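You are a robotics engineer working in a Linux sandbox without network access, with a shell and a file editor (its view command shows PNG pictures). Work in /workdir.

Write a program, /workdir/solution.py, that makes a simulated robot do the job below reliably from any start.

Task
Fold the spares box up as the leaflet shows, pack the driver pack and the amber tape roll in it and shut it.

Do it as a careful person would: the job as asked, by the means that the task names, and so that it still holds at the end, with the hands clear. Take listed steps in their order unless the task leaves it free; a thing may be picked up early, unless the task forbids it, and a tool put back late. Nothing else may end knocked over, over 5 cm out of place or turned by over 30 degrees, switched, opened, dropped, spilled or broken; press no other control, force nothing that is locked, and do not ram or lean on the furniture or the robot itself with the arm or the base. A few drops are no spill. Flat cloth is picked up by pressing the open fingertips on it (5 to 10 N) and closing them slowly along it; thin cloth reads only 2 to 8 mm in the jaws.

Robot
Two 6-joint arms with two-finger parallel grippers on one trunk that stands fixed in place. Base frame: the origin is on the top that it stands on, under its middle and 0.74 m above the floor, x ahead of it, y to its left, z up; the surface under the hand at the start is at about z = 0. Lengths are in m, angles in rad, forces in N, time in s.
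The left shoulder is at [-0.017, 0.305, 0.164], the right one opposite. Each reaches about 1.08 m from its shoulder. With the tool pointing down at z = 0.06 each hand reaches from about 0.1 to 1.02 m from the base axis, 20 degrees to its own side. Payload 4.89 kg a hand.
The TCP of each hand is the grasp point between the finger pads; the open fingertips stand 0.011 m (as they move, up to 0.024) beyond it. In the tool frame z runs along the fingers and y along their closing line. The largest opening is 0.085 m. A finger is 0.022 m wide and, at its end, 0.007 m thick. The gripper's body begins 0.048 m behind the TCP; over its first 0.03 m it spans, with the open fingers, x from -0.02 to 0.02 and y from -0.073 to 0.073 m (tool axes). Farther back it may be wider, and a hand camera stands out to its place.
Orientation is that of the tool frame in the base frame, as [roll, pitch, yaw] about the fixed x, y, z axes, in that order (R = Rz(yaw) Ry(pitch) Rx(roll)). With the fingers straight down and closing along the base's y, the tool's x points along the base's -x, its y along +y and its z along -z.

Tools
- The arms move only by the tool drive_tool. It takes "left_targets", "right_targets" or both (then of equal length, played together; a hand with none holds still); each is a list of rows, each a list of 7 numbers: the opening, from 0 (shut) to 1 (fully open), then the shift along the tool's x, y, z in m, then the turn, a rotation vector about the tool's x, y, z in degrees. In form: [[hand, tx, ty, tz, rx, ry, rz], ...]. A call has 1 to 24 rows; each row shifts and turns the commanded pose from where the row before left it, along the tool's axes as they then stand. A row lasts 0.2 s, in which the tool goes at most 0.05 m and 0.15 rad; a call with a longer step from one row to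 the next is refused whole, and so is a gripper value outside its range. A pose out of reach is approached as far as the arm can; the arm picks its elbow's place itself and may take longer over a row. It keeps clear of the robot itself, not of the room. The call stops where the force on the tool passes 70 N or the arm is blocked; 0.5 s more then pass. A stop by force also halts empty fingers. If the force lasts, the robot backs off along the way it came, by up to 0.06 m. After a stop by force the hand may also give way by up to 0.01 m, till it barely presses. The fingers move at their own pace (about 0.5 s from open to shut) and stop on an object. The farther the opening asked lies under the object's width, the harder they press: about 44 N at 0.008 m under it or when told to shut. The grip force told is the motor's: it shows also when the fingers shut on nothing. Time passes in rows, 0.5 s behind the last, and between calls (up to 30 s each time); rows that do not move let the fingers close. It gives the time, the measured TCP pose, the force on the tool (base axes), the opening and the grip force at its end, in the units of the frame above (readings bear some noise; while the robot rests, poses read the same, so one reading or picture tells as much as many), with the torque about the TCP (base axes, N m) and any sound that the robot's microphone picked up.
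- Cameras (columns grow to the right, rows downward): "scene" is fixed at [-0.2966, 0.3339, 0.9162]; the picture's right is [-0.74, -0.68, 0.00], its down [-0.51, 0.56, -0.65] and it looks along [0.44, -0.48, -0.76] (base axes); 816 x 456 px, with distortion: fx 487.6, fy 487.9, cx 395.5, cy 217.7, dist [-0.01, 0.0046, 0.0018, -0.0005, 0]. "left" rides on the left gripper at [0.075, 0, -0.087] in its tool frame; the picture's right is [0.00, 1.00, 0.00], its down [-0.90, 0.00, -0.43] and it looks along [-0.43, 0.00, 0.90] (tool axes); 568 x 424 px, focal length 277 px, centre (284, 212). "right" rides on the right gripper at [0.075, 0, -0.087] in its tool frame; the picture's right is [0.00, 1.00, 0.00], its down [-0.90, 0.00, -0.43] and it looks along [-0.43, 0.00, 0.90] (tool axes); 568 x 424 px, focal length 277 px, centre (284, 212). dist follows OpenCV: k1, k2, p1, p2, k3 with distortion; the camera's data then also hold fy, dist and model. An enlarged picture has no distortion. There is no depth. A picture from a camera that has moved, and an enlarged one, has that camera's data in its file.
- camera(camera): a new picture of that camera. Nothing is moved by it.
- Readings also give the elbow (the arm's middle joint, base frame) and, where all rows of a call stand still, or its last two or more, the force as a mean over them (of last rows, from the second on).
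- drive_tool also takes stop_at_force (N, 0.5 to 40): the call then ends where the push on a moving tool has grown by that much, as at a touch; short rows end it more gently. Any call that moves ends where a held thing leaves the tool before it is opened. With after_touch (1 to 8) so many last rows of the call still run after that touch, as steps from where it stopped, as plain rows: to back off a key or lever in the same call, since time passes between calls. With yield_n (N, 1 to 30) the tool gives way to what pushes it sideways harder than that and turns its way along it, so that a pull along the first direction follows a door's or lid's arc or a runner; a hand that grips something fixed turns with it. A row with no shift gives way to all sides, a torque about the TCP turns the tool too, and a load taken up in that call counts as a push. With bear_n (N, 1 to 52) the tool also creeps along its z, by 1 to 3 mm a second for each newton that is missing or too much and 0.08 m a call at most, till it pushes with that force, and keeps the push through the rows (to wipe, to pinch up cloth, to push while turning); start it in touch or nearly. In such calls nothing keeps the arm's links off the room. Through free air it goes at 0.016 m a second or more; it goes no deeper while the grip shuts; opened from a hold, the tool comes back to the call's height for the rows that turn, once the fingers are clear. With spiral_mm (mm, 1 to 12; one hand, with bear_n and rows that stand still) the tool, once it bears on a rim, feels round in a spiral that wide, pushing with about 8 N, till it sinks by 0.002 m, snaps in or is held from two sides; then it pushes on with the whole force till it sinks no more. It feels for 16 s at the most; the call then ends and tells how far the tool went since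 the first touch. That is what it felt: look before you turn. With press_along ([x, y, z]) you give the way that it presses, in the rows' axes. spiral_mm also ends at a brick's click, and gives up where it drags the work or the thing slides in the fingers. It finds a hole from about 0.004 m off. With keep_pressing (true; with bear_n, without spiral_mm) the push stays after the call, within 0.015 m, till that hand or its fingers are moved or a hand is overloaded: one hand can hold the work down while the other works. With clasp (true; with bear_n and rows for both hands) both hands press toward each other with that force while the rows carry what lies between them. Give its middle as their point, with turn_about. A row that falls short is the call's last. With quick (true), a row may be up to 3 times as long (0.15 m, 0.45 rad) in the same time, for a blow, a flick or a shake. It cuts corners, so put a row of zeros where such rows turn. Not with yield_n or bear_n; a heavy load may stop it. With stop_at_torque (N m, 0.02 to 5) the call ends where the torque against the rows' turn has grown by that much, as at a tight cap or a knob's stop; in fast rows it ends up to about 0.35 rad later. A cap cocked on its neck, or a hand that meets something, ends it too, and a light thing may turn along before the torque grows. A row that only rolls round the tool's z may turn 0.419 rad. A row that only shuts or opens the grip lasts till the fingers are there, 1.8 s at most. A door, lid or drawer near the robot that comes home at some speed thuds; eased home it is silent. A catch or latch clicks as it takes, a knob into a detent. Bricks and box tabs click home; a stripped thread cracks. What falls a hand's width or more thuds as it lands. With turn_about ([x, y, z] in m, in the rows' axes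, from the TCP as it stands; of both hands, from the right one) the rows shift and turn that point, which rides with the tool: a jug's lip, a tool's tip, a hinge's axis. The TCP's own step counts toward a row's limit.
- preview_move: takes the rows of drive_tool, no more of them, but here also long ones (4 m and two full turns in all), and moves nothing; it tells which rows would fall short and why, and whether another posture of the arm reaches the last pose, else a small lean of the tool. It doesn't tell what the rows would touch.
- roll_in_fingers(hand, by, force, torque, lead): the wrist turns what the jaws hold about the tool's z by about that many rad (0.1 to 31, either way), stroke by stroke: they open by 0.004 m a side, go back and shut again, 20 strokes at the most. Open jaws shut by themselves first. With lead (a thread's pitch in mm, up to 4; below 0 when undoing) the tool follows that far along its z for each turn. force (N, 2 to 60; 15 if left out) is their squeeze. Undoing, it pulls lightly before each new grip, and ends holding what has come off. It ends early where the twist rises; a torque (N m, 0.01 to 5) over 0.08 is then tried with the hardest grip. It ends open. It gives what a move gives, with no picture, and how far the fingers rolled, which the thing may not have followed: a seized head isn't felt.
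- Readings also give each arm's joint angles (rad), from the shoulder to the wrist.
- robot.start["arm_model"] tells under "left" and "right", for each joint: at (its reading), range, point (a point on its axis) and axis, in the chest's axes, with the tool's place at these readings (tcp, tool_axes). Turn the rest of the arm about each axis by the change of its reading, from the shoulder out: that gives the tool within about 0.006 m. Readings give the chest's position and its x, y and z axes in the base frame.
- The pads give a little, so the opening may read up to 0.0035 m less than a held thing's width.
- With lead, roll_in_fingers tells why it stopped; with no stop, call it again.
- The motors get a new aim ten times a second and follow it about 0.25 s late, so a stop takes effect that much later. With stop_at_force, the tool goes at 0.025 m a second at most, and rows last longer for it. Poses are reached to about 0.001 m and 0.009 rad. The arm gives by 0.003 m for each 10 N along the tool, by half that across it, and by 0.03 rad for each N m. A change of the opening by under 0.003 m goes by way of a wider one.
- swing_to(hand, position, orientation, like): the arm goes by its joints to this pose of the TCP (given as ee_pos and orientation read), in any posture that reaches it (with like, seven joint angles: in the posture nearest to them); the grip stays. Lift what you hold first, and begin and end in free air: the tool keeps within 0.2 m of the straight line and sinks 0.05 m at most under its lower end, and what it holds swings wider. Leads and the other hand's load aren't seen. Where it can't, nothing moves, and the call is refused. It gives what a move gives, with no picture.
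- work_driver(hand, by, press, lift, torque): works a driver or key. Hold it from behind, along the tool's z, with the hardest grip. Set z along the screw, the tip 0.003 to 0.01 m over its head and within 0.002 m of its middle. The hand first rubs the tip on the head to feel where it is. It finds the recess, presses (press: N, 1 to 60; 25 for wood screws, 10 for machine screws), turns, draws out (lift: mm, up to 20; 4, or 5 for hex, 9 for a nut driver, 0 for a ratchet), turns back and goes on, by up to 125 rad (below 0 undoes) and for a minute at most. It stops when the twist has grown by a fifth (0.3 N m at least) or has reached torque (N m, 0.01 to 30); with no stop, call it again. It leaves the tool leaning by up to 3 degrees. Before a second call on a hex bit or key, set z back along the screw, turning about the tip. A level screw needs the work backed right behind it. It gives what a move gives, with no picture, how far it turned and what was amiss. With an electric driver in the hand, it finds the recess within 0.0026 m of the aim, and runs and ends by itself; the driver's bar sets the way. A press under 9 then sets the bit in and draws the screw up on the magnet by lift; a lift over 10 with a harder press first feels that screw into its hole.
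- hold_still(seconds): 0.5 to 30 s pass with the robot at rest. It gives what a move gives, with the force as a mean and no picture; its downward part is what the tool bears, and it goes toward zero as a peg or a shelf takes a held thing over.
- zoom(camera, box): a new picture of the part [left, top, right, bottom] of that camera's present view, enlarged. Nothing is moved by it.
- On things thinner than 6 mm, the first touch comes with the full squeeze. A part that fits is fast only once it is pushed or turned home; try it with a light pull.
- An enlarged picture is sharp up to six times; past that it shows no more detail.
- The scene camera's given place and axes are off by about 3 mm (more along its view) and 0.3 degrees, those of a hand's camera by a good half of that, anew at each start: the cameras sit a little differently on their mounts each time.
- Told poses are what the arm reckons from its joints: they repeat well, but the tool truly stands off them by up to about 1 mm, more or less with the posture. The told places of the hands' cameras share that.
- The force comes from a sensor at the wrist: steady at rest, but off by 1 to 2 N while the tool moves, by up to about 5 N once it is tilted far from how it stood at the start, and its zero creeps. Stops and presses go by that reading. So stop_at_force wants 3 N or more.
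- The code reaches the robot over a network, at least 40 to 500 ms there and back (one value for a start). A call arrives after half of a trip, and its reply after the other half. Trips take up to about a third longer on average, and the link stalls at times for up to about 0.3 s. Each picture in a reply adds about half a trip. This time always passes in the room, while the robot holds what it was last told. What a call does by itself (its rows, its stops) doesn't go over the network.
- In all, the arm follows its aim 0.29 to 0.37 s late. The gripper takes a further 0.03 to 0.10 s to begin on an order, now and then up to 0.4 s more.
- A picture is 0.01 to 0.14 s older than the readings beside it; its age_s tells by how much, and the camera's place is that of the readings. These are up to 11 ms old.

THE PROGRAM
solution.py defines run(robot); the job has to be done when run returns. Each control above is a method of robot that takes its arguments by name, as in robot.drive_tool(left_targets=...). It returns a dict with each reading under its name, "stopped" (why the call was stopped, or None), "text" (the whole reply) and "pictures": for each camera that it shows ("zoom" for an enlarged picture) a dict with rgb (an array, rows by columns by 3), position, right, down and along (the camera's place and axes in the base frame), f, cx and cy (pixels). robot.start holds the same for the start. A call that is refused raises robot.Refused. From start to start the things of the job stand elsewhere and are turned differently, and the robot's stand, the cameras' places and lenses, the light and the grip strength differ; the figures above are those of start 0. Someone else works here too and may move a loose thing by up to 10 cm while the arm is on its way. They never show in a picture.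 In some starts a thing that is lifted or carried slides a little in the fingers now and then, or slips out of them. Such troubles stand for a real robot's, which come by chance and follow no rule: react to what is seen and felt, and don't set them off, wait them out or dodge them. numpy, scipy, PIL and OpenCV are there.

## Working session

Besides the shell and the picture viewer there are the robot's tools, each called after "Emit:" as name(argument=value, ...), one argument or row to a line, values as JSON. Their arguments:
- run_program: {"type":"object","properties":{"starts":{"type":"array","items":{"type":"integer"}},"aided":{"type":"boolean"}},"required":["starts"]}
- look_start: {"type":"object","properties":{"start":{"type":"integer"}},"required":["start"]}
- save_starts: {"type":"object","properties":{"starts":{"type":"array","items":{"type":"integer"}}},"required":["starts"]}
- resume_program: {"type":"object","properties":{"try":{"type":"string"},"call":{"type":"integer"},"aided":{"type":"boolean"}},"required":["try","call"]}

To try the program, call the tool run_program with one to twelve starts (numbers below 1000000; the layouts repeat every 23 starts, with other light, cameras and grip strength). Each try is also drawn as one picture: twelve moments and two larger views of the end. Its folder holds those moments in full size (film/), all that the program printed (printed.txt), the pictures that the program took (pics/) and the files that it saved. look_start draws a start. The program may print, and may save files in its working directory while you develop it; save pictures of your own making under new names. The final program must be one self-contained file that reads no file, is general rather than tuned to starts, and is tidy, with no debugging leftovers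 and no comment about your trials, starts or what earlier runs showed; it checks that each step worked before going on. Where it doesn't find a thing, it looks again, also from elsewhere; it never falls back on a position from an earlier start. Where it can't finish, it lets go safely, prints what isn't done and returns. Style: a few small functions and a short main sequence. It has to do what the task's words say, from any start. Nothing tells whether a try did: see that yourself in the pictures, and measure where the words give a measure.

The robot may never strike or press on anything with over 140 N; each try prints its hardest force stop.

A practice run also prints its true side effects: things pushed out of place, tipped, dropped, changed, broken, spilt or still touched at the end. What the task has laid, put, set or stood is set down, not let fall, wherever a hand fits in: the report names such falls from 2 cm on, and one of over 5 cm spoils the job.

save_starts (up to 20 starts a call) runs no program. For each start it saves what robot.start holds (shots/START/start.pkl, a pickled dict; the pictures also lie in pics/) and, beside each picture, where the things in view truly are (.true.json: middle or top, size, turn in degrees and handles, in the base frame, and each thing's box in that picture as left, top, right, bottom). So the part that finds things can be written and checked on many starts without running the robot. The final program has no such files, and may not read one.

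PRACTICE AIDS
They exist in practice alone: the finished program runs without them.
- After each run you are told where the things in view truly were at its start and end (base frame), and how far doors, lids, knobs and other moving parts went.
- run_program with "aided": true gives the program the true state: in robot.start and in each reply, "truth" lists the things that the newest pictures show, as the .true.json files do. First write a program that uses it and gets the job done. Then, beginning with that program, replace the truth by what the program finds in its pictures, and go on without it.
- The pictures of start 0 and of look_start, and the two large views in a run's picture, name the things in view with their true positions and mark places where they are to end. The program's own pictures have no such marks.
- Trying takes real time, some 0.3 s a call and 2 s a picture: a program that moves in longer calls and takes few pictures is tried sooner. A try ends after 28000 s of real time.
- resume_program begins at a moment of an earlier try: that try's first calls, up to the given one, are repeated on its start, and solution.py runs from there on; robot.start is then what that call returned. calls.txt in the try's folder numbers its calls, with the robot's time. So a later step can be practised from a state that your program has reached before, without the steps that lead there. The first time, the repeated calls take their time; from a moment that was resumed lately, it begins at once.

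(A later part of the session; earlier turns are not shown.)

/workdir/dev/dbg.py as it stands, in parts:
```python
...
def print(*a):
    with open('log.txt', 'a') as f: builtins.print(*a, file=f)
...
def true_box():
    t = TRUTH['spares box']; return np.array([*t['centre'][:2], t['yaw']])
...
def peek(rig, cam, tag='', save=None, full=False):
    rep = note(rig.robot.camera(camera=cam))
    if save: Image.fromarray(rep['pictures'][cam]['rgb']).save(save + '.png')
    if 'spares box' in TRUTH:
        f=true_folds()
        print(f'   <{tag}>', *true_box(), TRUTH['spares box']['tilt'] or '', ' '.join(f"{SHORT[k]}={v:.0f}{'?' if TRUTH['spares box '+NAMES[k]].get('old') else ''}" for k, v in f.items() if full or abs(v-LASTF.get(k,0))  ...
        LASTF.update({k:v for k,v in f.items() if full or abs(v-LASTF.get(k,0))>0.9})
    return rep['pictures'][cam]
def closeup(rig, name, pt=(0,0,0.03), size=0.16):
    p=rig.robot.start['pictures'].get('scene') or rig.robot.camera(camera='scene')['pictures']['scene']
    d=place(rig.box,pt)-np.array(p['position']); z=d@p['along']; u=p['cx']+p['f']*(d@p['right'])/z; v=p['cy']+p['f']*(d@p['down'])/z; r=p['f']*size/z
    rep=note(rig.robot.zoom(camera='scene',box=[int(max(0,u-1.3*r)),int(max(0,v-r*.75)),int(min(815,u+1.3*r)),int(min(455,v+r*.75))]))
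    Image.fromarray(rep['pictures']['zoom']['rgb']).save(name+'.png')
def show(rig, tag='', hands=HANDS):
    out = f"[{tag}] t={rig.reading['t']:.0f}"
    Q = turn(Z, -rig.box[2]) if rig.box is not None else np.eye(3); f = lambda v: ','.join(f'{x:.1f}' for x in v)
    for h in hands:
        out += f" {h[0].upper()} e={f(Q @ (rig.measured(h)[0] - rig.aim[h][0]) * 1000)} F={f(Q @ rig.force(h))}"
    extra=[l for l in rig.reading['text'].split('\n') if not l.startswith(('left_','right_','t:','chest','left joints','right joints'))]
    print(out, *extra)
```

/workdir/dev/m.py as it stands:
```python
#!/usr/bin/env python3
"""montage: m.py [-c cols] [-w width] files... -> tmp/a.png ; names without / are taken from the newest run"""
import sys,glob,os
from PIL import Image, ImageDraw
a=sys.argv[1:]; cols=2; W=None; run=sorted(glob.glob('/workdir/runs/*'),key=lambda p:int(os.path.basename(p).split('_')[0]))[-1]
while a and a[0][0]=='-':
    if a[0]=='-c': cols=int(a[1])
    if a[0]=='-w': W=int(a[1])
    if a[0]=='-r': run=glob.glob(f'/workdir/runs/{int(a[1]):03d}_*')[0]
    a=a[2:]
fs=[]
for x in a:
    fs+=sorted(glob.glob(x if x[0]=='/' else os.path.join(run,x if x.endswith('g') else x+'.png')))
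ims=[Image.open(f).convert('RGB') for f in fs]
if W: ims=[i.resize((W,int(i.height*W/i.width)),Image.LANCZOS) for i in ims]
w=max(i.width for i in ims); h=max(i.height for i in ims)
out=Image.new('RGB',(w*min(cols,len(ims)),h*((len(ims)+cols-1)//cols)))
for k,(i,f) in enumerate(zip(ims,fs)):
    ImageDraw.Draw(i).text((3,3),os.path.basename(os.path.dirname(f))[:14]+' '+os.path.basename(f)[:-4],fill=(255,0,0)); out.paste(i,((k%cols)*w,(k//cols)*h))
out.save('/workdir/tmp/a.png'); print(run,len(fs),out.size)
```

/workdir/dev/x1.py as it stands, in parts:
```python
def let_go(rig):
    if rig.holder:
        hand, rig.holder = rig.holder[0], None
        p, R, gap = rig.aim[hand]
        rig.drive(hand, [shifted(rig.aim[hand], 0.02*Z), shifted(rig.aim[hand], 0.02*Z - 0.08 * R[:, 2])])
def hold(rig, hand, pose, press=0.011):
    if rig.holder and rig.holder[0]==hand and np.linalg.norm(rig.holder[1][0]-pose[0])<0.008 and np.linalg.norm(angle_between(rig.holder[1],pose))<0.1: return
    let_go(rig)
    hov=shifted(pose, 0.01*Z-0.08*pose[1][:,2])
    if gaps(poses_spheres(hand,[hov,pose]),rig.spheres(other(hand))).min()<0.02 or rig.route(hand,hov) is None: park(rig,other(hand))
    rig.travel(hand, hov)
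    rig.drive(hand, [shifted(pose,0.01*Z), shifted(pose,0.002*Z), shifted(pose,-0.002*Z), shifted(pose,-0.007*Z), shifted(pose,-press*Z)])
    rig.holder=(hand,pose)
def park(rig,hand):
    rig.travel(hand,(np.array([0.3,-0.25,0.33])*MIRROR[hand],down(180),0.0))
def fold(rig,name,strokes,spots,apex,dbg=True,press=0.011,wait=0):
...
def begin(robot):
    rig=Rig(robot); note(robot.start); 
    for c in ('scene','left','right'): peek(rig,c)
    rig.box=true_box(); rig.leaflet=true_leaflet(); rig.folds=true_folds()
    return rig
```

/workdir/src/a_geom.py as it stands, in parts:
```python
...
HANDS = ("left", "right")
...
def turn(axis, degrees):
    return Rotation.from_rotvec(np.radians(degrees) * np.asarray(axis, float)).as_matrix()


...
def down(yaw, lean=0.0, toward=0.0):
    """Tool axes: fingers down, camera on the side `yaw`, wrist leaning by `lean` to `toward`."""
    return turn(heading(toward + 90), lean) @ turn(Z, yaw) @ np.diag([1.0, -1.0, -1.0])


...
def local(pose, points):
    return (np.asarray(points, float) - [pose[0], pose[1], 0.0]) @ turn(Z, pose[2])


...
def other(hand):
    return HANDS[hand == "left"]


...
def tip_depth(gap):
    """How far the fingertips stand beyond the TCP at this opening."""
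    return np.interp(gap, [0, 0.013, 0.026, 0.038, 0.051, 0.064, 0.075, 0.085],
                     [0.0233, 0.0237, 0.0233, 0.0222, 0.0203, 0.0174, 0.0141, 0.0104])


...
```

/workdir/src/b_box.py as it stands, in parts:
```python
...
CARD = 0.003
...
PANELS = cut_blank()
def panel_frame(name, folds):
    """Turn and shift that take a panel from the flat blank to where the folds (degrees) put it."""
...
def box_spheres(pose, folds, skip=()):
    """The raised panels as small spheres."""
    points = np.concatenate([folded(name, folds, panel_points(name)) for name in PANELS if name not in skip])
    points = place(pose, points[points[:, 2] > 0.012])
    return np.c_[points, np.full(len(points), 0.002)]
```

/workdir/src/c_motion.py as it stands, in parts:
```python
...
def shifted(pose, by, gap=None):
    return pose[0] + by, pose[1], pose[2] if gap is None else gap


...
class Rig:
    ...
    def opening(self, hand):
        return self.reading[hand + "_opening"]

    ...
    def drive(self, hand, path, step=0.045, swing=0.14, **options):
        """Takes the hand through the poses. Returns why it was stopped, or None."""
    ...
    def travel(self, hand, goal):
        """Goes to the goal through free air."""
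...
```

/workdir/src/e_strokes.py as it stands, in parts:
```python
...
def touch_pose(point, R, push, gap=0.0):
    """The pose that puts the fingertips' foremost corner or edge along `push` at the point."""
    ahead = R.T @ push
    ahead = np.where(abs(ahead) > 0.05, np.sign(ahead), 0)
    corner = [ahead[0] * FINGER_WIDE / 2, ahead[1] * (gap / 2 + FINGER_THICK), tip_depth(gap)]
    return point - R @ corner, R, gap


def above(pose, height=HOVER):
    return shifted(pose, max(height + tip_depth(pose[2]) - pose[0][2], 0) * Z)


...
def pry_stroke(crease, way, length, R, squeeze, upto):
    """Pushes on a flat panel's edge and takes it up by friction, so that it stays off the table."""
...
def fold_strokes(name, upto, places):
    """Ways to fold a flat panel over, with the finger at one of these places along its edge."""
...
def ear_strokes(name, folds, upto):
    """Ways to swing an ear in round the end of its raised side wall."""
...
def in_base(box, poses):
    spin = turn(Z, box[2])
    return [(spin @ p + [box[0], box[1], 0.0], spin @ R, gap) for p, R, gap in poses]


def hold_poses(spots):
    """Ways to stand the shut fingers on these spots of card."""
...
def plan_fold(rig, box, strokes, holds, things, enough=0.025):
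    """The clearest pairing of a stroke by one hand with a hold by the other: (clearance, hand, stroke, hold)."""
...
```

View /workdir/tmp/a.png

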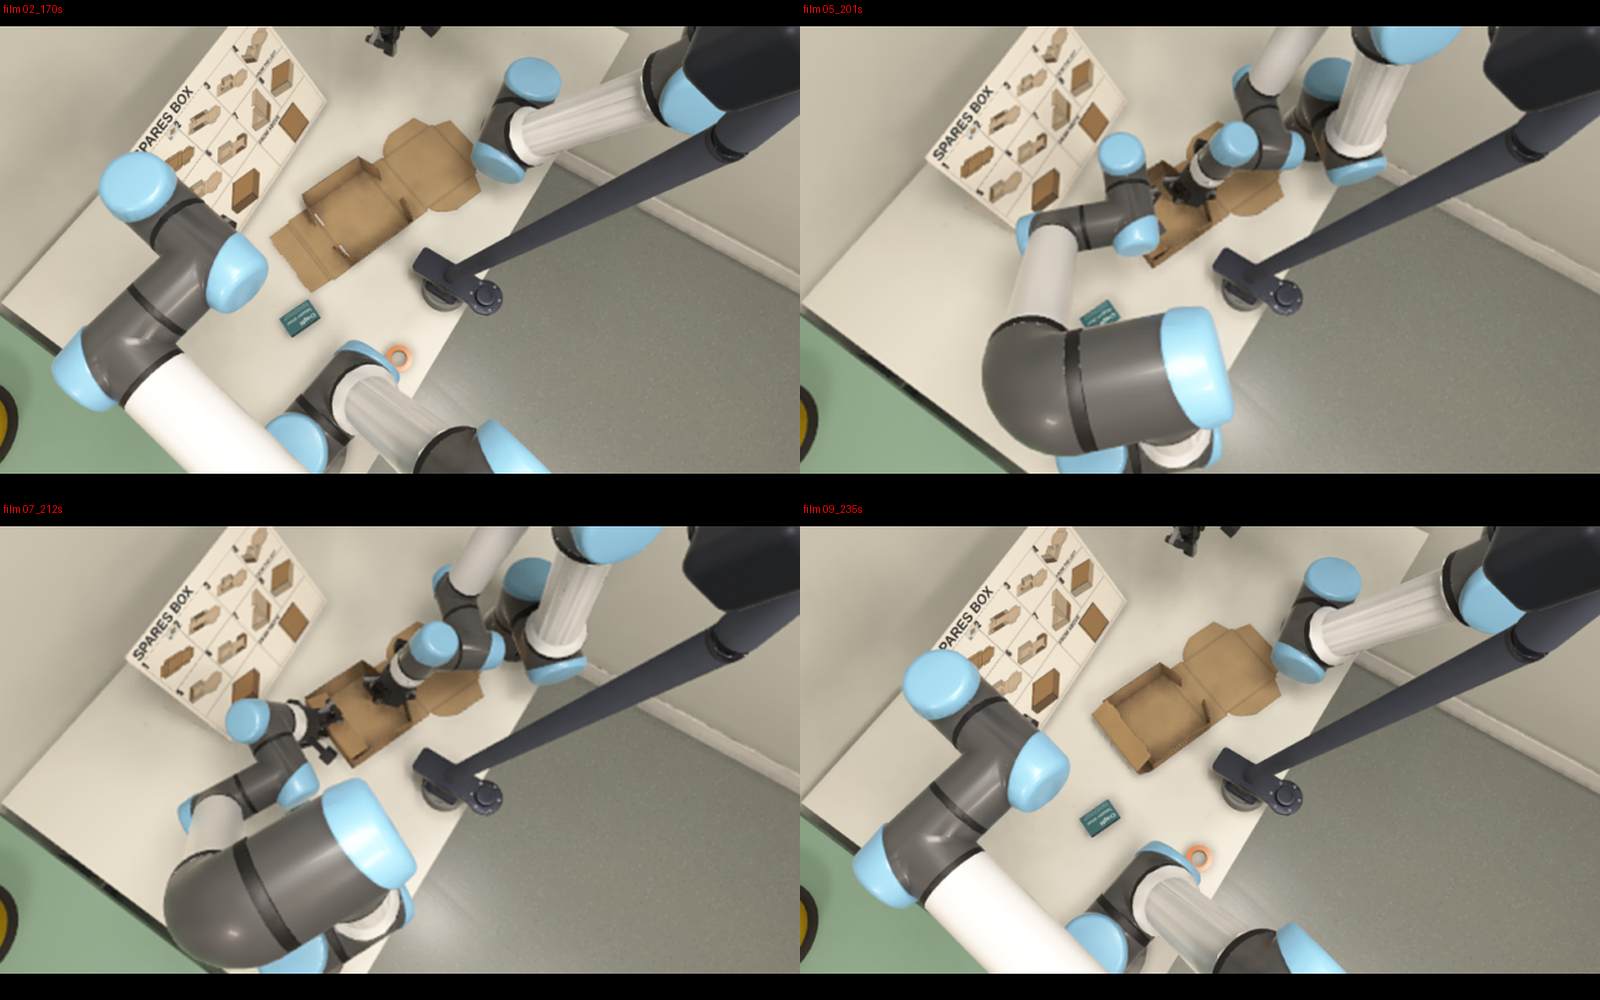

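```bash
cd /workdir && cat > dev/x2.py <<'E'
PROFILE=np.array([[0,0,0],[0,0.007,0],[0,0.0125,0.007]])
def on_inner(front, over, radius, yaw, lean=0, gap=0.0, slack=None, sink=0, rim=None):
    rim=over/2 if rim is None else rim
    F,t=panel_frame('inner',{'front':front,'rim':rim,'inner':over-rim})
    point=F@(PANELS['inner'][1]-radius*Y-CARD/2*Z)+t-sink*Z
    R=down(yaw,lean,-90); T=turn(X,lean); prof=PROFILE@T.T
    point=np.maximum(point-prof[np.argmax(prof@F[:,2])],[-1,-1,0.004])
    if slack is not None: gap=(point[1]+0.0832+slack)/T[1,1]
    return point-gap/2*T[:,1]-tip_depth(gap)*R[:,2],R,gap
def right_strokes(s):
    for yaw in range(0,360,90):
      for y in (-0.06,-0.03):
        R=down(yaw); half=0.011 if yaw%180==0 else 0.0125
        at=lambda out:(np.array([s*(0.0878+half+out),y,0.036+tip_depth(0)]),R,0.0)
        yield [([above(at(0.024)),at(0.024)],0.04),([at(-0.002)]*3,0.01),([at(0.012),above(at(0.012))],0.04)]
def front_strokes():
  for yaw in (0,180):
    R=down(yaw); G=0.055
    out=touch_pose(np.array([0,-0.2,0.004]),R,Y)
    st=pry_stroke(np.array([0,-0.137,CARD/2]),-Y,0.0505,R,0.006,60)
    st+=[([out]+[on_inner(a,b,0.046,yaw,sink=0.008) for a,b in [(0,20),(10,35),(25,45)]]+[on_inner(a,b,r,yaw) for a,b,r in [(45,45,0.036),(65,42,0.028),(86,42,0.02)]],0.012)]
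    st+=[([on_inner(a,b,r,yaw,rim=c) for a,b,r,c in L],0.005) for L in ([(90,55,0.019,25),(90,70,0.019,35)],[(90,88,0.019,52)])]
    e=st[-1][0][-1]
    st+=[([shifted(e,-d*Z)],0.005) for d in (0.008,0.014,0.02)]
    st+=[([e]+[on_inner(a,b,r,yaw) for a,b,r in [(80,80,0.022),(65,75,0.03),(45,60,0.04),(30,50,0.04)]],0.02)]
    st+=[([shifted(st[-1][0][-1],0.03*Z-0.01*Y),on_inner(30,55,0.04,yaw,30,G)],0.03)]
    st+=[([on_inner(a,b,0.04,yaw,30,G) for a,b in [(45,62),(60,70),(75,75),(85,85)]],0.012)]
    st+=[([on_inner(90,b,r,yaw,l,slack=s) for b,r,l,s in L],0.008) for L in ([(95,0.036,30,0.002),(110,0.036,30,0),(122,0.036,28,0)],[(134,0.036,23,0),(145,0.036,18,0)],[(155,0.036,12,0),(165,0.036,7,0)],[(172,0.036,3,0),(179,0.036,0,0)])]
    e=st[-1][0][-1]
    st+=[([shifted(e,0*Z,0.0)]*3,0.01),([shifted(e,-0.012*Z,0.0)]*2,0.005),([shifted(e,0*Z,0.03)]*2,0.01),([shifted(e,0.08*Z,0.03)],0.03)]
    yield st
E
cat > dev/e10.py <<'E'
def run(robot):
    rig=begin(robot)
    for s,m in ((1,'+'),(-1,'-')): fold(rig,'up'+m,right_strokes(s),[(0,0.11)],{})
    rig.box=true_box()
    things=box_spheres(rig.box,rig.folds)
    c,hand,st,pose=plan_fold(rig,rig.box,list(front_strokes()),hold_poses([(0,0.04),(0,0.055),(0,0.07)]),things)
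    print('##',hand,c,local(rig.box,pose[0]))
    hold(rig,other(hand),pose,0.009)
    rig.travel(hand,in_base(rig.box,st[0][0])[0])
    for i,(leg,step) in enumerate(st):
        stop=rig.drive(hand,in_base(rig.box,leg),step); show(rig,i,[hand]); peek(rig,hand,save=f'l{i:02d}')
        if stop and 'left the tool' not in stop: return
    let_go(rig)
    for h in HANDS: park(rig,h)
    closeup(rig,'z'); peek(rig,'left',full=True)
E
dev/b x1 x2 e10
```

```text
(no output)
```

Emit:
resume_program(
  try="018_start4",
  call=72,
  aided=true,
)

```text
start 4: the program ran to its end; ended at 256 s after 70 calls; force stops 0; side effects: none; picture: runs/021_start4/film.png
truly, at the start (base frame, m): spares box middle [0.248, -0.04, 0.002], turned 160.0 degrees; spares box inside top [0.248, -0.042, 0.003], turned 160.0 degrees; amber tape roll middle [0.004, 0.179, 0.008], turned 50.0 degrees; box leaflet middle [0.564, -0.037, 0.133], turned -85.0 degrees; spares box left front ear middle [0.39, 0.022, 0.002], turned to -0.0 degrees (shut 90.0, open 0.0); spares box left side middle [0.354, -0.079, 0.002], turned to 0.0 degrees (shut 90.0, open 0.0); spares box left back ear middle [0.317, -0.179, 0.002], turned to 0.0 degrees (shut 90.0, open 0.0); spares box front wall middle [0.285, 0.06, 0.002], turned to -0.0 degrees (shut 90.0, open 0.0); spares box wall top middle [0.295, 0.087, 0.002], turned to -0.0 degrees (shut 90.0, open 0.0); spares box inner wall middle [0.305, 0.114, 0.002], turned to -0.0 degrees (shut 90.0, open 0.0); spares box left lid wing middle [0.271, -0.275, 0.002], turned to 0.0 degrees (shut 90.0, open 0.0); spares box back wall middle [0.211, -0.141, 0.002], turned to -0.0 degrees (shut 90.0, open 0.0)
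truly, at the end (base frame, m): spares box middle [0.257, -0.03, 0.002], turned 161.0 degrees; driver pack middle [0.224, 0.221, 0.009], turned 68.0 degrees; spares box inside top [0.256, -0.032, 0.003], turned 161.0 degrees; amber tape roll middle [0.004, 0.179, 0.008], turned 50.0 degrees; spares box left back ear middle [0.287, -0.13, 0.03], turned to 77.4 degrees (shut 90.0, open 0.0); spares box inner wall middle [0.287, 0.058, 0.063], turned to 35.5 degrees (shut 90.0, open 0.0); spares box left lid wing middle [0.283, -0.264, 0.002], turned to 0.0 degrees (shut 90.0, open 0.0); spares box wall top middle [0.294, 0.077, 0.044], turned to 55.9 degrees (shut 90.0, open 0.0); spares box lid middle [0.188, -0.228, 0.002], turned to -0.0 degrees (shut 90.0, open 0.0); spares box back wall middle [0.222, -0.132, 0.002], turned to 0.0 degrees (shut 90.0, open 0.0); spares box right front ear middle [0.227, 0.067, 0.03], turned to 82.0 degrees (shut 90.0, open 0.0); spares box left side middle [0.341, -0.059, 0.027], turned to 83.9 degrees (shut 90.0, open 0.0); spares box front wall middle [0.289, 0.063, 0.021], turned to 49.6 degrees (shut 90.0, open 0.0); spares box right back ear middle [0.17, -0.091, 0.03], turned to 75.3 degrees (shut 90.0, open 0.0); spares box lid flap middle [0.156, -0.32, 0.002], turned to 0.0 degrees (shut 90.0, open 0.0); spares box left front ear middle [0.341, 0.028, 0.03], turned to 82.1 degrees (shut 90.0, open 0.0)
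truly, parts that move: spares box left front ear turns from 90 (shut) to 0 (open) degrees: -0 at the start, -0 to 94.5 on the way, 82.1 at the end; spares box left side turns from 90 (shut) to 0 (open) degrees: 0 at the start, 0 to 92 on the way, 83.9 at the end; spares box left back ear turns from 90 (shut) to 0 (open) degrees: 0 at the start, 0 to 77.8 on the way, 77.4 at the end; spares box front wall turns from 90 (shut) to 0 (open) degrees: -0 at the start, -0.1 to 89 on the way, 49.6 at the end; spares box wall top turns from 90 (shut) to 0 (open) degrees: -0 at the start, -0 to 97.1 on the way, 55.9 at the end; spares box inner wall turns from 90 (shut) to 0 (open) degrees: -0 at the start, -0 to 64.6 on the way, 35.5 at the end; spares box left lid wing turns from 90 (shut) to 0 (open) degrees: 0 at the start, 0 to 0 on the way, 0 at the end; spares box back wall turns from 90 (shut) to 0 (open) degrees: -0 at the start, -0.2 to 0.7 on the way, 0 at the end
```

```bash
cd /workdir && dev/l | cut -c1-200; dev/m.py -c 6 -w 270 'l0[3-9]' 'l1*' z
```

```text
## /workdir/runs/021_start4
   <> 0.251 -0.042 161.0  S-=75 FE-=75 FE+=75 BE-=78 BE+=76 RIM=1 IN=1
   <> 0.251 -0.042 161.0  
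   <> 0.251 -0.042 161.0  
## up+ left 0.028 [0.001  0.111  0.0287] 0.0
[1] t=181 L e=0.3,-0.7,0.2 F=0.9,-0.2,0.1 R e=0.2,-1.4,10.3 F=5.2,6.9,34.8
   <apex> 0.252 -0.042 161.0  S+=92
   <rest> 0.252 -0.042 161.0  S+=84
## up- left 0.027 [0.0015 0.11   0.0287] 0.0
[1] t=195 L e=-1.0,-0.1,1.2 F=-5.5,-0.7,-0.3 R e=0.5,-1.2,10.5 F=6.6,5.5,36.5
   <apex> 0.252 -0.041 161.0  S-=92
   <rest> 0.252 -0.041 161.0  S-=84
## left 0.024856469401607056 [-0.001   0.069   0.0287]
[0] t=206 L e=-0.2,-0.2,-0.1 F=-0.8,-0.7,0.1
   <> 0.252 -0.041 161.0  
[1] t=211 L e=-0.4,-3.4,2.7 F=2.2,-10.1,6.9
   <> 0.252 -0.042 161.0  RIM=39 IN=16
[2] t=213 L e=0.1,0.0,-0.2 F=-0.7,-0.2,0.1
   <> 0.252 -0.042 161.0  RIM=16 IN=3
[3] t=218 L e=0.0,-0.8,0.2 F=-0.2,-3.2,2.3
   <> 0.252 -0.042 161.0  S-=79 S+=79 FE-=80 FE+=80 FR=56 RIM=74 IN=14
[4] t=220 L e=0.2,0.3,2.2 F=1.9,-1.9,5.9
   <> 0.252 -0.042 161.0  FE-=89 FE+=89 FR=72 RIM=71 IN=12
[5] t=222 L e=0.2,0.5,3.2 F=1.4,-1.0,10.0
   <> 0.252 -0.042 161.0  S-=83 S+=82 FE-=94 FE+=94 RIM=78 IN=15
[6] t=223 L e=0.1,0.3,3.3 F=0.8,-1.0,10.6
   <> 0.252 -0.042 161.0  S-=90 S+=90 FE-=89 FE+=90 FR=71 RIM=92
[7] t=225 L e=-0.1,0.7,8.6 F=4.1,-0.1,23.8
   <> 0.252 -0.042 161.0  RIM=90 IN=19
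[8] t=226 L e=-0.0,0.9,12.9 F=7.1,-0.9,34.5
   <> 0.252 -0.041 161.0  FR=73 RIM=73 IN=43
[9] t=229 L e=0.6,-0.2,0.0 F=-0.1,-0.6,-0.5
   <> 0.252 -0.041 161.0  S-=84 S+=84 FE-=79 FE+=79 FR=39 RIM=49 IN=20
[10] t=231 L e=-0.8,-0.4,-0.2 F=-0.8,-0.2,-0.5
   <> 0.252 -0.041 161.0  
[11] t=235 L e=0.3,-0.5,0.1 F=-0.2,-3.5,1.7
   <> 0.252 -0.041 161.0  S-=81 S+=80 FE-=94 FE+=95 FR=76 RIM=66 IN=25
[12] t=237 L e=0.0,0.7,0.6 F=-0.6,-0.8,2.3
   <> 0.252 -0.041 161.0  S-=88 S+=88 FE-=92 FE+=92 FR=89 RIM=84 IN=34
[13] t=239 L e=0.0,0.0,0.0 F=0.6,-2.0,3.2 stopped in row 2 (left hand): the held thing left the tool; the commanded pose is now the measured one
   <> 0.252 -0.041 161.0  S-=90 S+=90 FE-=90 FE+=90 RIM=96 IN=42
[14] t=240 L e=-0.7,1.3,2.9 F=-1.1,4.4,7.0
   <> 0.252 -0.042 161.0  IN=62
[15] t=242 L e=-1.5,1.9,5.1 F=1.2,3.6,12.1
   <> 0.254 -0.039 161.0  
[16] t=244 L e=-1.6,1.8,5.1 F=0.4,3.7,10.3
   <> 0.254 -0.039 161.0  IN=64
[17] t=245 L e=-1.7,1.8,17.0 F=7.7,-3.3,44.6
   <> 0.254 -0.039 161.0  RIM=96
[18] t=247 L e=0.0,-0.1,0.1 F=-0.3,-0.4,-0.7
   <> 0.256 -0.032 161.0 1 RIM=94 IN=56
[19] t=249 L e=0.3,0.3,-0.2 F=-0.1,-1.1,-0.8
   <> 0.257 -0.03 161.0  S-=84 S+=84 FE-=82 FE+=82 FR=50 RIM=56 IN=36
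   <> 0.257 -0.03 161.0  S-=84 S+=84? FE-=82 FE+=82 BE-=77 BE+=75 FR=50 RIM=56 IN=36 BK=0 LID=-0 W-=0 W+=0? FL=0
/workdir/runs/021_start4 18 (1620, 603)
```

View /workdir/tmp/a.png

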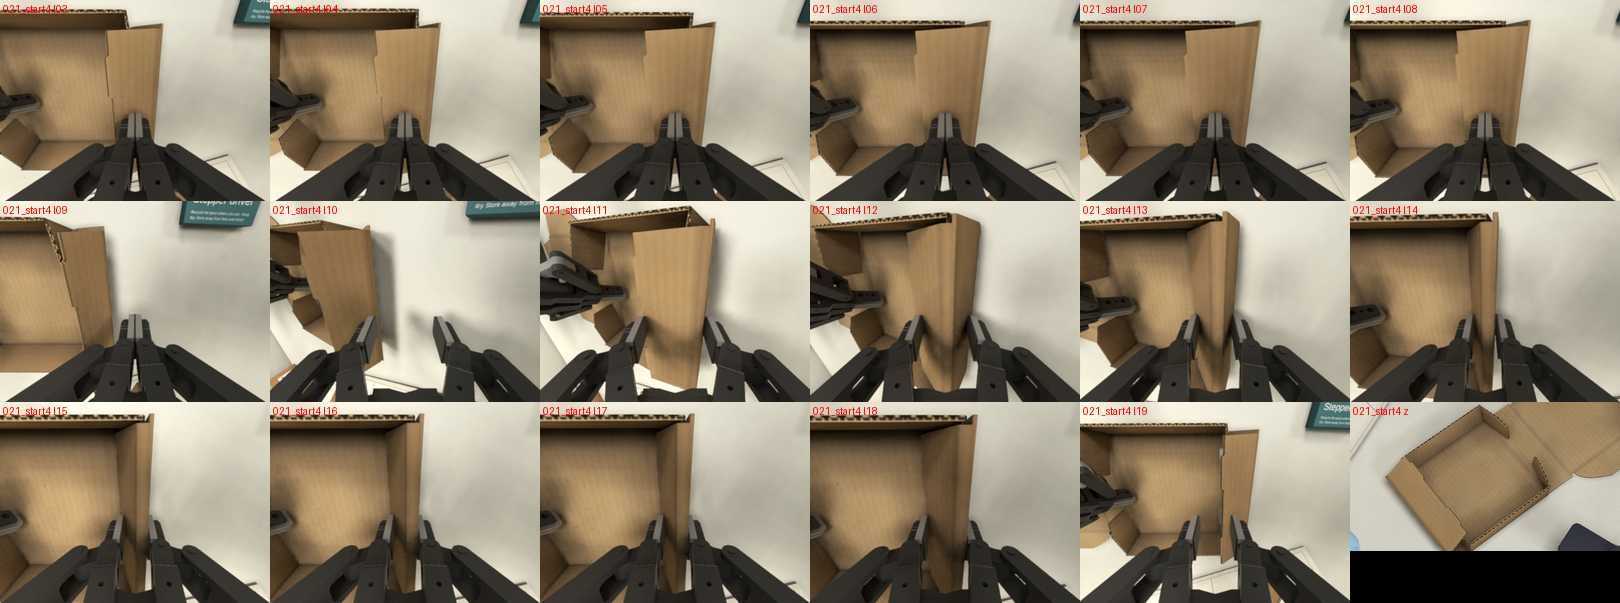

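```bash
cd /workdir && awk '$2>230 && $2<241' runs/021_start4/calls.txt; head -3 runs/021_start4/calls.txt; cat > dev/e11.py <<'E'
def run(robot):
    rig=begin(robot); hand='left'
    R0=turn(Z,-rig.box[2])@rig.aim[hand][1]; yaw=0 if R0[0,0]>0 else 180
    rig.drive('right',[shifted(rig.aim['right'],-0.009*Z,0.0)]); rig.holder=('right',rig.aim['right'])
    R=down(yaw)
    jaw=lambda gap,z,ask=None:(np.array([0,-0.0832+gap/2,z+tip_depth(gap)]),R,gap if ask is None else ask)
    st=[([on_inner(90,122,0.036,yaw,28,slack=0.003),on_inner(90,130,0.04,yaw,15,slack=0.002),jaw(0.04,0.02)],0.008),([jaw(0.04,0.006)],0.005),([jaw(g,0.006) for g in (0.035,0.03,0.025)],0.005),([jaw(g,0.006) for g in (0.02,0.015)],0.005),([jaw(0.01,0.006),jaw(0.01,0.006,0.0),jaw(0.01,0.006,0.0)],0.005),([jaw(0.01,0.006,0.03)]*2,0.005),([jaw(0.01,0.09,0.03)],0.03)]
    for i,(leg,step) in enumerate(st):
        stop=rig.drive(hand,in_base(rig.box,leg),step); show(rig,i,[hand]); print(rig.opening(hand),rig.reading['left_grasp_force']); peek(rig,hand,save=f'l{i:02d}')
        if stop and 'left the tool' not in stop: return
    closeup(rig,'z'); peek(rig,'left',full=True)
E
dev/b x1 x2 e11
```

```text
117 231.3 s drive_tool
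118 231.5 s camera
119 234.6 s drive_tool
120 234.8 s camera
121 236.8 s drive_tool
122 236.9 s camera
123 238.6 s drive_tool
124 238.8 s camera
125 240.3 s drive_tool
126 240.4 s camera
1 0.1 s camera
2 0.3 s camera
3 0.6 s camera
```

Emit:
resume_program(
  try="021_start4",
  call=122,
  aided=true,
)

```text
start 4: the program ran to its end; ended at 253 s after 21 calls; force stops 0; side effects: spares box is still touched; picture: runs/022_start4/film.png
truly, at the start (base frame, m): spares box middle [0.248, -0.04, 0.002], turned 160.0 degrees; spares box inside top [0.248, -0.042, 0.003], turned 160.0 degrees; amber tape roll middle [0.004, 0.179, 0.008], turned 50.0 degrees; box leaflet middle [0.564, -0.037, 0.133], turned -85.0 degrees; spares box left front ear middle [0.39, 0.022, 0.002], turned to -0.0 degrees (shut 90.0, open 0.0); spares box left side middle [0.354, -0.079, 0.002], turned to 0.0 degrees (shut 90.0, open 0.0); spares box left back ear middle [0.317, -0.179, 0.002], turned to 0.0 degrees (shut 90.0, open 0.0); spares box front wall middle [0.285, 0.06, 0.002], turned to -0.0 degrees (shut 90.0, open 0.0); spares box wall top middle [0.295, 0.087, 0.002], turned to -0.0 degrees (shut 90.0, open 0.0); spares box inner wall middle [0.305, 0.114, 0.002], turned to -0.0 degrees (shut 90.0, open 0.0); spares box left lid wing middle [0.271, -0.275, 0.002], turned to 0.0 degrees (shut 90.0, open 0.0); spares box back wall middle [0.211, -0.141, 0.002], turned to -0.0 degrees (shut 90.0, open 0.0)
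truly, at the end (base frame, m): spares box middle [0.252, -0.041, 0.002], turned 161.0 degrees; driver pack middle [0.224, 0.221, 0.009], turned 68.0 degrees; spares box inside top [0.252, -0.043, 0.003], turned 161.0 degrees; spares box back wall middle [0.217, -0.142, 0.002], turned to 0.0 degrees (shut 90.0, open 0.0); spares box left back ear middle [0.281, -0.14, 0.028], turned to 77.7 degrees (shut 90.0, open 0.0); spares box wall top middle [0.278, 0.033, 0.054], turned to 74.3 degrees (shut 90.0, open 0.0); spares box right back ear middle [0.168, -0.102, 0.028], turned to 75.5 degrees (shut 90.0, open 0.0); spares box inner wall middle [0.277, 0.029, 0.029], turned to 104.6 degrees (shut 90.0, open 0.0); spares box front wall middle [0.279, 0.036, 0.027], turned to 89.7 degrees (shut 90.0, open 0.0); spares box right front ear middle [0.224, 0.052, 0.028], turned to 89.6 degrees (shut 90.0, open 0.0); spares box left side middle [0.335, -0.07, 0.027], turned to 88.5 degrees (shut 90.0, open 0.0); spares box right side middle [0.17, -0.012, 0.027], turned to 88.5 degrees (shut 90.0, open 0.0); spares box lid middle [0.183, -0.239, 0.002], turned to -0.0 degrees (shut 90.0, open 0.0); spares box left lid wing middle [0.278, -0.275, 0.002], turned to 0.0 degrees (shut 90.0, open 0.0); spares box right lid wing middle [0.086, -0.208, 0.002], turned to 0.0 degrees (shut 90.0, open 0.0); box leaflet middle [0.564, -0.037, 0.133], turned -85.0 degrees
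truly, parts that move: spares box left front ear turns from 90 (shut) to 0 (open) degrees: -0 at the start, -0 to 94.5 on the way, 91.5 at the end; spares box left side turns from 90 (shut) to 0 (open) degrees: 0 at the start, 0 to 92 on the way, 88.5 at the end; spares box left back ear turns from 90 (shut) to 0 (open) degrees: 0 at the start, 0 to 77.8 on the way, 77.7 at the end; spares box front wall turns from 90 (shut) to 0 (open) degrees: -0 at the start, -0.1 to 90 on the way, 89.7 at the end; spares box wall top turns from 90 (shut) to 0 (open) degrees: -0 at the start, -0 to 92.2 on the way, 74.3 at the end; spares box inner wall turns from 90 (shut) to 0 (open) degrees: -0 at the start, -0 to 107.9 on the way, 104.6 at the end; spares box left lid wing turns from 90 (shut) to 0 (open) degrees: 0 at the start, 0 to 0 on the way, 0 at the end; spares box back wall turns from 90 (shut) to 0 (open) degrees: -0 at the start, -0.2 to 0.5 on the way, 0 at the end
```

```bash
cd /workdir && dev/l | cut -c1-200; dev/m.py -c 4 -w 400 'l0*' z
```

```text
## /workdir/runs/022_start4
   <> 0.252 -0.041 161.0  S-=88 S+=88 FE-=92 FE+=92 BE-=78 BE+=76 FR=89 RIM=84 IN=34
   <> 0.252 -0.041 161.0  
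   <> 0.252 -0.041 161.0  
[0] t=240 L e=-0.5,-0.7,-0.3 F=-1.4,-1.8,1.1
0.0413 1.5
   <> 0.252 -0.041 161.0  FE+=90 RIM=91 IN=46
[1] t=242 L e=-0.1,-0.5,-0.7 F=-0.7,-0.4,1.9
0.0409 2.0
   <> 0.252 -0.041 161.0  S-=89 S+=89 FR=88 RIM=89 IN=52
[2] t=244 L e=0.0,0.0,0.0 F=-0.1,-1.2,0.6 stopped in row 3 (left hand): the held thing left the tool; the commanded pose is now the measured one
0.0262 2.0
   <> 0.252 -0.041 161.0  RIM=84 IN=77
[3] t=246 L e=-0.2,0.7,0.4 F=0.7,1.4,-0.5
0.0171 7.4
   <> 0.252 -0.041 161.0  S-=88 S+=88 FR=89 RIM=75 IN=96
[4] t=248 L e=-0.4,-0.4,-0.1 F=1.3,-2.2,-0.8
0.0091 22.1
   <> 0.252 -0.041 161.0  FR=90 RIM=72 IN=108
[5] t=250 L e=-0.1,0.7,-0.0 F=-0.2,-0.9,-0.5
0.0304 0.1
   <> 0.252 -0.041 161.0  RIM=74 IN=105
[6] t=252 L e=0.6,0.6,0.8 F=-0.3,-0.5,-0.7
0.0304 0.0
   <> 0.252 -0.041 161.0  
   <> 0.252 -0.041 161.0  S-=88 S+=88 FE-=92? FE+=90 BE-=78 BE+=76 FR=90 RIM=74 IN=105 BK=0 LID=-0 W-=0 W+=0
/workdir/runs/022_start4 8 (1600, 596)
```

View /workdir/tmp/a.png

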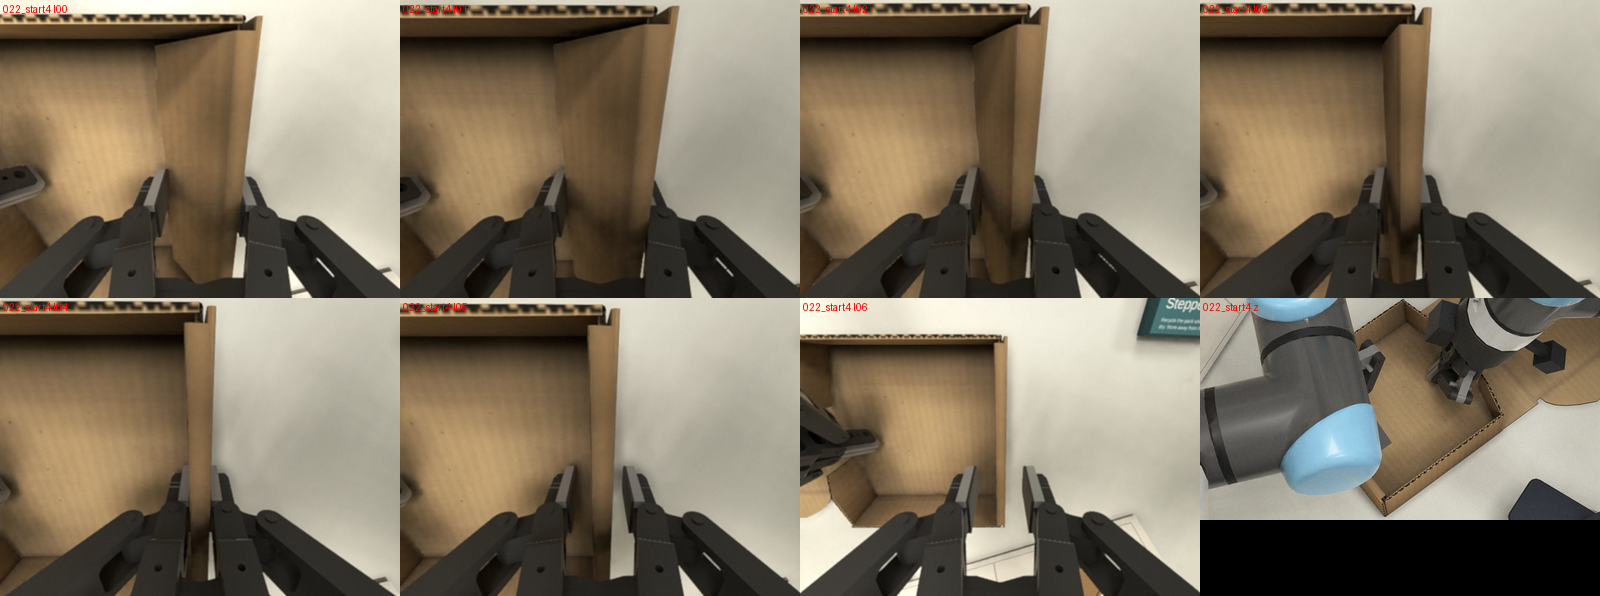

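```bash
cd /workdir && tail -1 runs/022_start4/calls.txt; cat > dev/e12.py <<'E'
def run(robot):
    rig=begin(robot); hand='left'
    R0=turn(Z,-rig.box[2])@rig.aim[hand][1]; yaw=0 if R0[0,0]>0 else 180
    rig.aim['right']=shifted(rig.aim['right'],0*Z,0.0); rig.holder=('right',rig.aim['right'])
    R=down(yaw)
    at=lambda z:(np.array([0,-0.076,z+tip_depth(0)]),R,0.0)
    for i,z in enumerate((0.08,0.056,0.05,0.045,0.04,0.09)):
        stop=rig.drive(hand,in_base(rig.box,[at(z)]*2),0.01); show(rig,i,[hand]); peek(rig,hand)
    print(rig.reading.keys())
    for s,m in ((1,'+'),(-1,'-')):
        fold(rig,'back ear'+m,ear_strokes('back ear'+m,{'side'+m:90},155),[(0,-0.045),(-s*0.03,-0.04)],{'back ear'+m:150},wait=12); rig.box=true_box()
    for s,m in ((1,'+'),(-1,'-')):
        fold(rig,'wing'+m,fold_strokes('wing'+m,150,(-0.02,0.02)),[(-s*0.055,0.2),(-s*0.04,0.16),(0,0.12),(0,0.04)],{'wing'+m:150}); rig.box=true_box()
    fold(rig,'flap',fold_strokes('flap',170,(-0.02,0,0.02)),[(0,0.15),(0,0.12)],{'flap':170},wait=12); rig.box=true_box()
    let_go(rig)
    for h in HANDS: park(rig,h)
    closeup(rig,'z',(0,0.1,0.02),0.22); peek(rig,'right',full=True)
E
dev/b x1 x2 e12
```

```text
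143 252.9 s camera
```

Emit:
resume_program(
  try="022_start4",
  call=143,
  aided=true,
)

```text
start 4: the program crashed; ended at 331 s after 39 calls; force stops 0; side effects: spares box lid is still touched; picture: runs/023_start4/film.png
truly, at the start (base frame, m): spares box middle [0.248, -0.04, 0.002], turned 160.0 degrees; spares box inside top [0.248, -0.042, 0.003], turned 160.0 degrees; amber tape roll middle [0.004, 0.179, 0.008], turned 50.0 degrees; box leaflet middle [0.564, -0.037, 0.133], turned -85.0 degrees; spares box left front ear middle [0.39, 0.022, 0.002], turned to -0.0 degrees (shut 90.0, open 0.0); spares box left side middle [0.354, -0.079, 0.002], turned to 0.0 degrees (shut 90.0, open 0.0); spares box left back ear middle [0.317, -0.179, 0.002], turned to 0.0 degrees (shut 90.0, open 0.0); spares box front wall middle [0.285, 0.06, 0.002], turned to -0.0 degrees (shut 90.0, open 0.0); spares box wall top middle [0.295, 0.087, 0.002], turned to -0.0 degrees (shut 90.0, open 0.0); spares box inner wall middle [0.305, 0.114, 0.002], turned to -0.0 degrees (shut 90.0, open 0.0); spares box left lid wing middle [0.271, -0.275, 0.002], turned to 0.0 degrees (shut 90.0, open 0.0); spares box back wall middle [0.211, -0.141, 0.002], turned to -0.0 degrees (shut 90.0, open 0.0)
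truly, at the end (base frame, m): spares box middle [0.254, -0.042, 0.002], turned 161.0 degrees; driver pack middle [0.224, 0.221, 0.009], turned 68.0 degrees; spares box inside top [0.253, -0.044, 0.003], turned 161.0 degrees; spares box left lid wing middle [0.279, -0.276, 0.002], turned to 0.4 degrees (shut 90.0, open 0.0); spares box lid middle [0.184, -0.24, 0.001], turned to 0.1 degrees (shut 90.0, open 0.0); spares box back wall middle [0.218, -0.143, 0.002], turned to -0.1 degrees (shut 90.0, open 0.0); spares box right back ear middle [0.173, -0.097, 0.027], turned to 90.0 degrees (shut 90.0, open 0.0); spares box left back ear middle [0.283, -0.135, 0.027], turned to 90.7 degrees (shut 90.0, open 0.0); spares box lid flap middle [0.152, -0.331, 0.002], turned to 0.1 degrees (shut 90.0, open 0.0); spares box right lid wing middle [0.087, -0.209, 0.002], turned to 0.0 degrees (shut 90.0, open 0.0); spares box right side middle [0.172, -0.013, 0.027], turned to 89.4 degrees (shut 90.0, open 0.0); spares box left side middle [0.335, -0.071, 0.027], turned to 89.4 degrees (shut 90.0, open 0.0); spares box right front ear middle [0.225, 0.051, 0.027], turned to 89.6 degrees (shut 90.0, open 0.0); spares box wall top middle [0.28, 0.032, 0.052], turned to 92.0 degrees (shut 90.0, open 0.0); spares box inner wall middle [0.278, 0.028, 0.027], turned to 87.1 degrees (shut 90.0, open 0.0); spares box front wall middle [0.281, 0.035, 0.027], turned to 89.4 degrees (shut 90.0, open 0.0)
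truly, parts that move: spares box left front ear turns from 90 (shut) to 0 (open) degrees: -0 at the start, -0 to 89.6 on the way, 89.6 at the end; spares box left side turns from 90 (shut) to 0 (open) degrees: 0 at the start, 0 to 89.5 on the way, 89.4 at the end; spares box left back ear turns from 90 (shut) to 0 (open) degrees: 0 at the start, 0 to 152.7 on the way, 90.7 at the end; spares box front wall turns from 90 (shut) to 0 (open) degrees: -0 at the start, -0 to 90.5 on the way, 89.4 at the end; spares box wall top turns from 90 (shut) to 0 (open) degrees: -0 at the start, -0 to 92.1 on the way, 92 at the end; spares box inner wall turns from 90 (shut) to 0 (open) degrees: -0 at the start, -0 to 107.9 on the way, 87.1 at the end; spares box left lid wing turns from 90 (shut) to 0 (open) degrees: 0 at the start, 0 to 0.4 on the way, 0.4 at the end; spares box back wall turns from 90 (shut) to 0 (open) degrees: -0 at the start, -0.1 to 0.5 on the way, -0.1 at the end
Traceback (most recent call last):
  File "solution.py", line 626, in run
    fold(rig,'wing'+m,fold_strokes('wing'+m,150,(-0.02,0.02)),[(-s*0.055,0.2),(-s*0.04,0.16),(0,0.12),(0,0.04)],{'wing'+m:150}); rig.box=true_box()
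    ~~~~^^^^^^^^^^^^^^^^^^^^^^^^^^^^^^^^^^^^^^^^^^^^^^^^^^^^^^^^^^^^^^^^^^^^^^^^^^^^^^^^^^^^^^^^^^^^^^^^^^^^^^^^^^^^^^^^^^^^^^^
  File "solution.py", line 572, in fold
    rig.travel(hand,in_base(rig.box,stroke[0][0])[0])
    ~~~~~~~~~~^^^^^^^^^^^^^^^^^^^^^^^^^^^^^^^^^^^^^^^
  File "solution.py", line 352, in travel
    raise Failed(f"the {hand} arm was held up: {stop}")
<run_path>.Failed: the left arm was held up: None
```

```bash
cd /workdir && dev/l | cut -c1-400; dev/m.py -c 1 -w 800 z
```

```text
## /workdir/runs/023_start4
   <> 0.252 -0.041 161.0  S-=88 S+=88 FE+=90 BE-=78 BE+=76 FR=90 RIM=74 IN=105
   <> 0.252 -0.041 161.0  
   <> 0.252 -0.041 161.0  
[0] t=255 L e=-0.1,-0.1,-0.2 F=-0.3,-1.0,-0.2
   <> 0.252 -0.041 161.0  
[1] t=257 L e=-0.1,-0.2,0.1 F=-0.5,-0.4,0.0
   <> 0.252 -0.041 161.0  
[2] t=258 L e=0.1,-0.0,4.8 F=2.8,-1.7,14.0 heard: click, click
   <> 0.252 -0.041 161.0  RIM=81 IN=98
[3] t=259 L e=-0.2,1.0,9.1 F=5.5,-0.7,25.4
   <> 0.252 -0.041 161.0  FE+=91 RIM=86 IN=93
[4] t=261 L e=-0.3,0.9,13.7 F=7.6,-0.6,36.0
   <> 0.252 -0.041 161.0  S-=89 S+=89 RIM=91 IN=88
[5] t=263 L e=0.3,-0.4,-0.4 F=-0.2,-0.8,-0.4
   <> 0.253 -0.041 161.0  FE+=90
dict_keys(['stopped', 'text', 't', 'left_ee_pos', 'left_orientation', 'left_contact_force', 'left_ft_torque', 'left_opening', 'left_grasp_force', 'left_joint angles', 'left_elbow', 'right_ee_pos', 'right_orientation', 'right_contact_force', 'right_ft_torque', 'right_opening', 'right_grasp_force', 'right_joint angles', 'right_elbow', "left joints allow a turn about the tool's z of", 'chest position
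## back ear+ right 0.023 [-0.03   -0.04    0.0263] 0.1
[1] t=290 L e=-1.3,-0.3,11.1 F=5.1,-3.0,28.8 R e=-0.7,0.0,-0.7 F=-1.2,0.7,0.5
   <apex> 0.253 -0.042 161.0  BE+=151
   <rest> 0.253 -0.042 161.0  BE+=90
## back ear- right 0.023 [ 0.03   -0.0385  0.0287] 0.1
[1] t=317 L e=-1.5,0.0,10.7 F=4.9,-1.6,30.9 R e=-0.5,0.1,-0.8 F=0.2,1.2,0.5
   <apex> 0.254 -0.042 161.0  FE-=90 BE-=152
   <rest> 0.254 -0.042 161.0  BE-=91
## wing+ left 0.029 [-0.0572  0.2     0.0272] 0.1Traceback (most recent call last):
  File "/workdir/dev/m.py", line 16, in <module>
    w=max(i.width for i in ims); h=max(i.height for i in ims)
ValueError: max() iterable argument is empty
```

View /workdir/tmp/a.png

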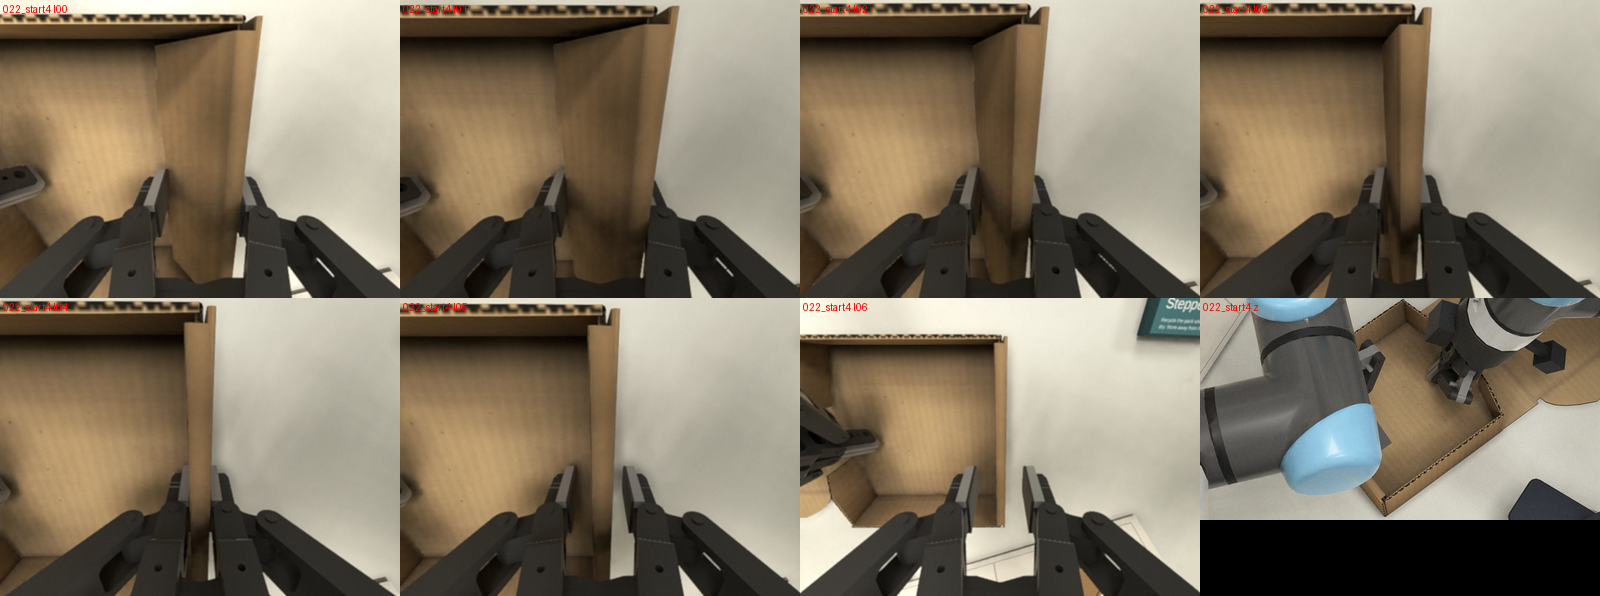

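```bash
cd /workdir && tail -12 runs/023_start4/calls.txt; dev/m.py -c 1 -w 900 '/workdir/runs/023_start4/film/11*'
```

```text
171 297.4 s drive_tool
172 299.1 s drive_tool
173 300.5 s drive_tool
174 304.0 s drive_tool
175 316.6 s hold_still
176 316.8 s camera
177 318.6 s drive_tool
178 318.8 s camera
179 320.4 s drive_tool
180 325.6 s drive_tool
181 327.6 s drive_tool
182 330.7 s drive_tool
/workdir/runs/023_start4 1 (900, 562)
```

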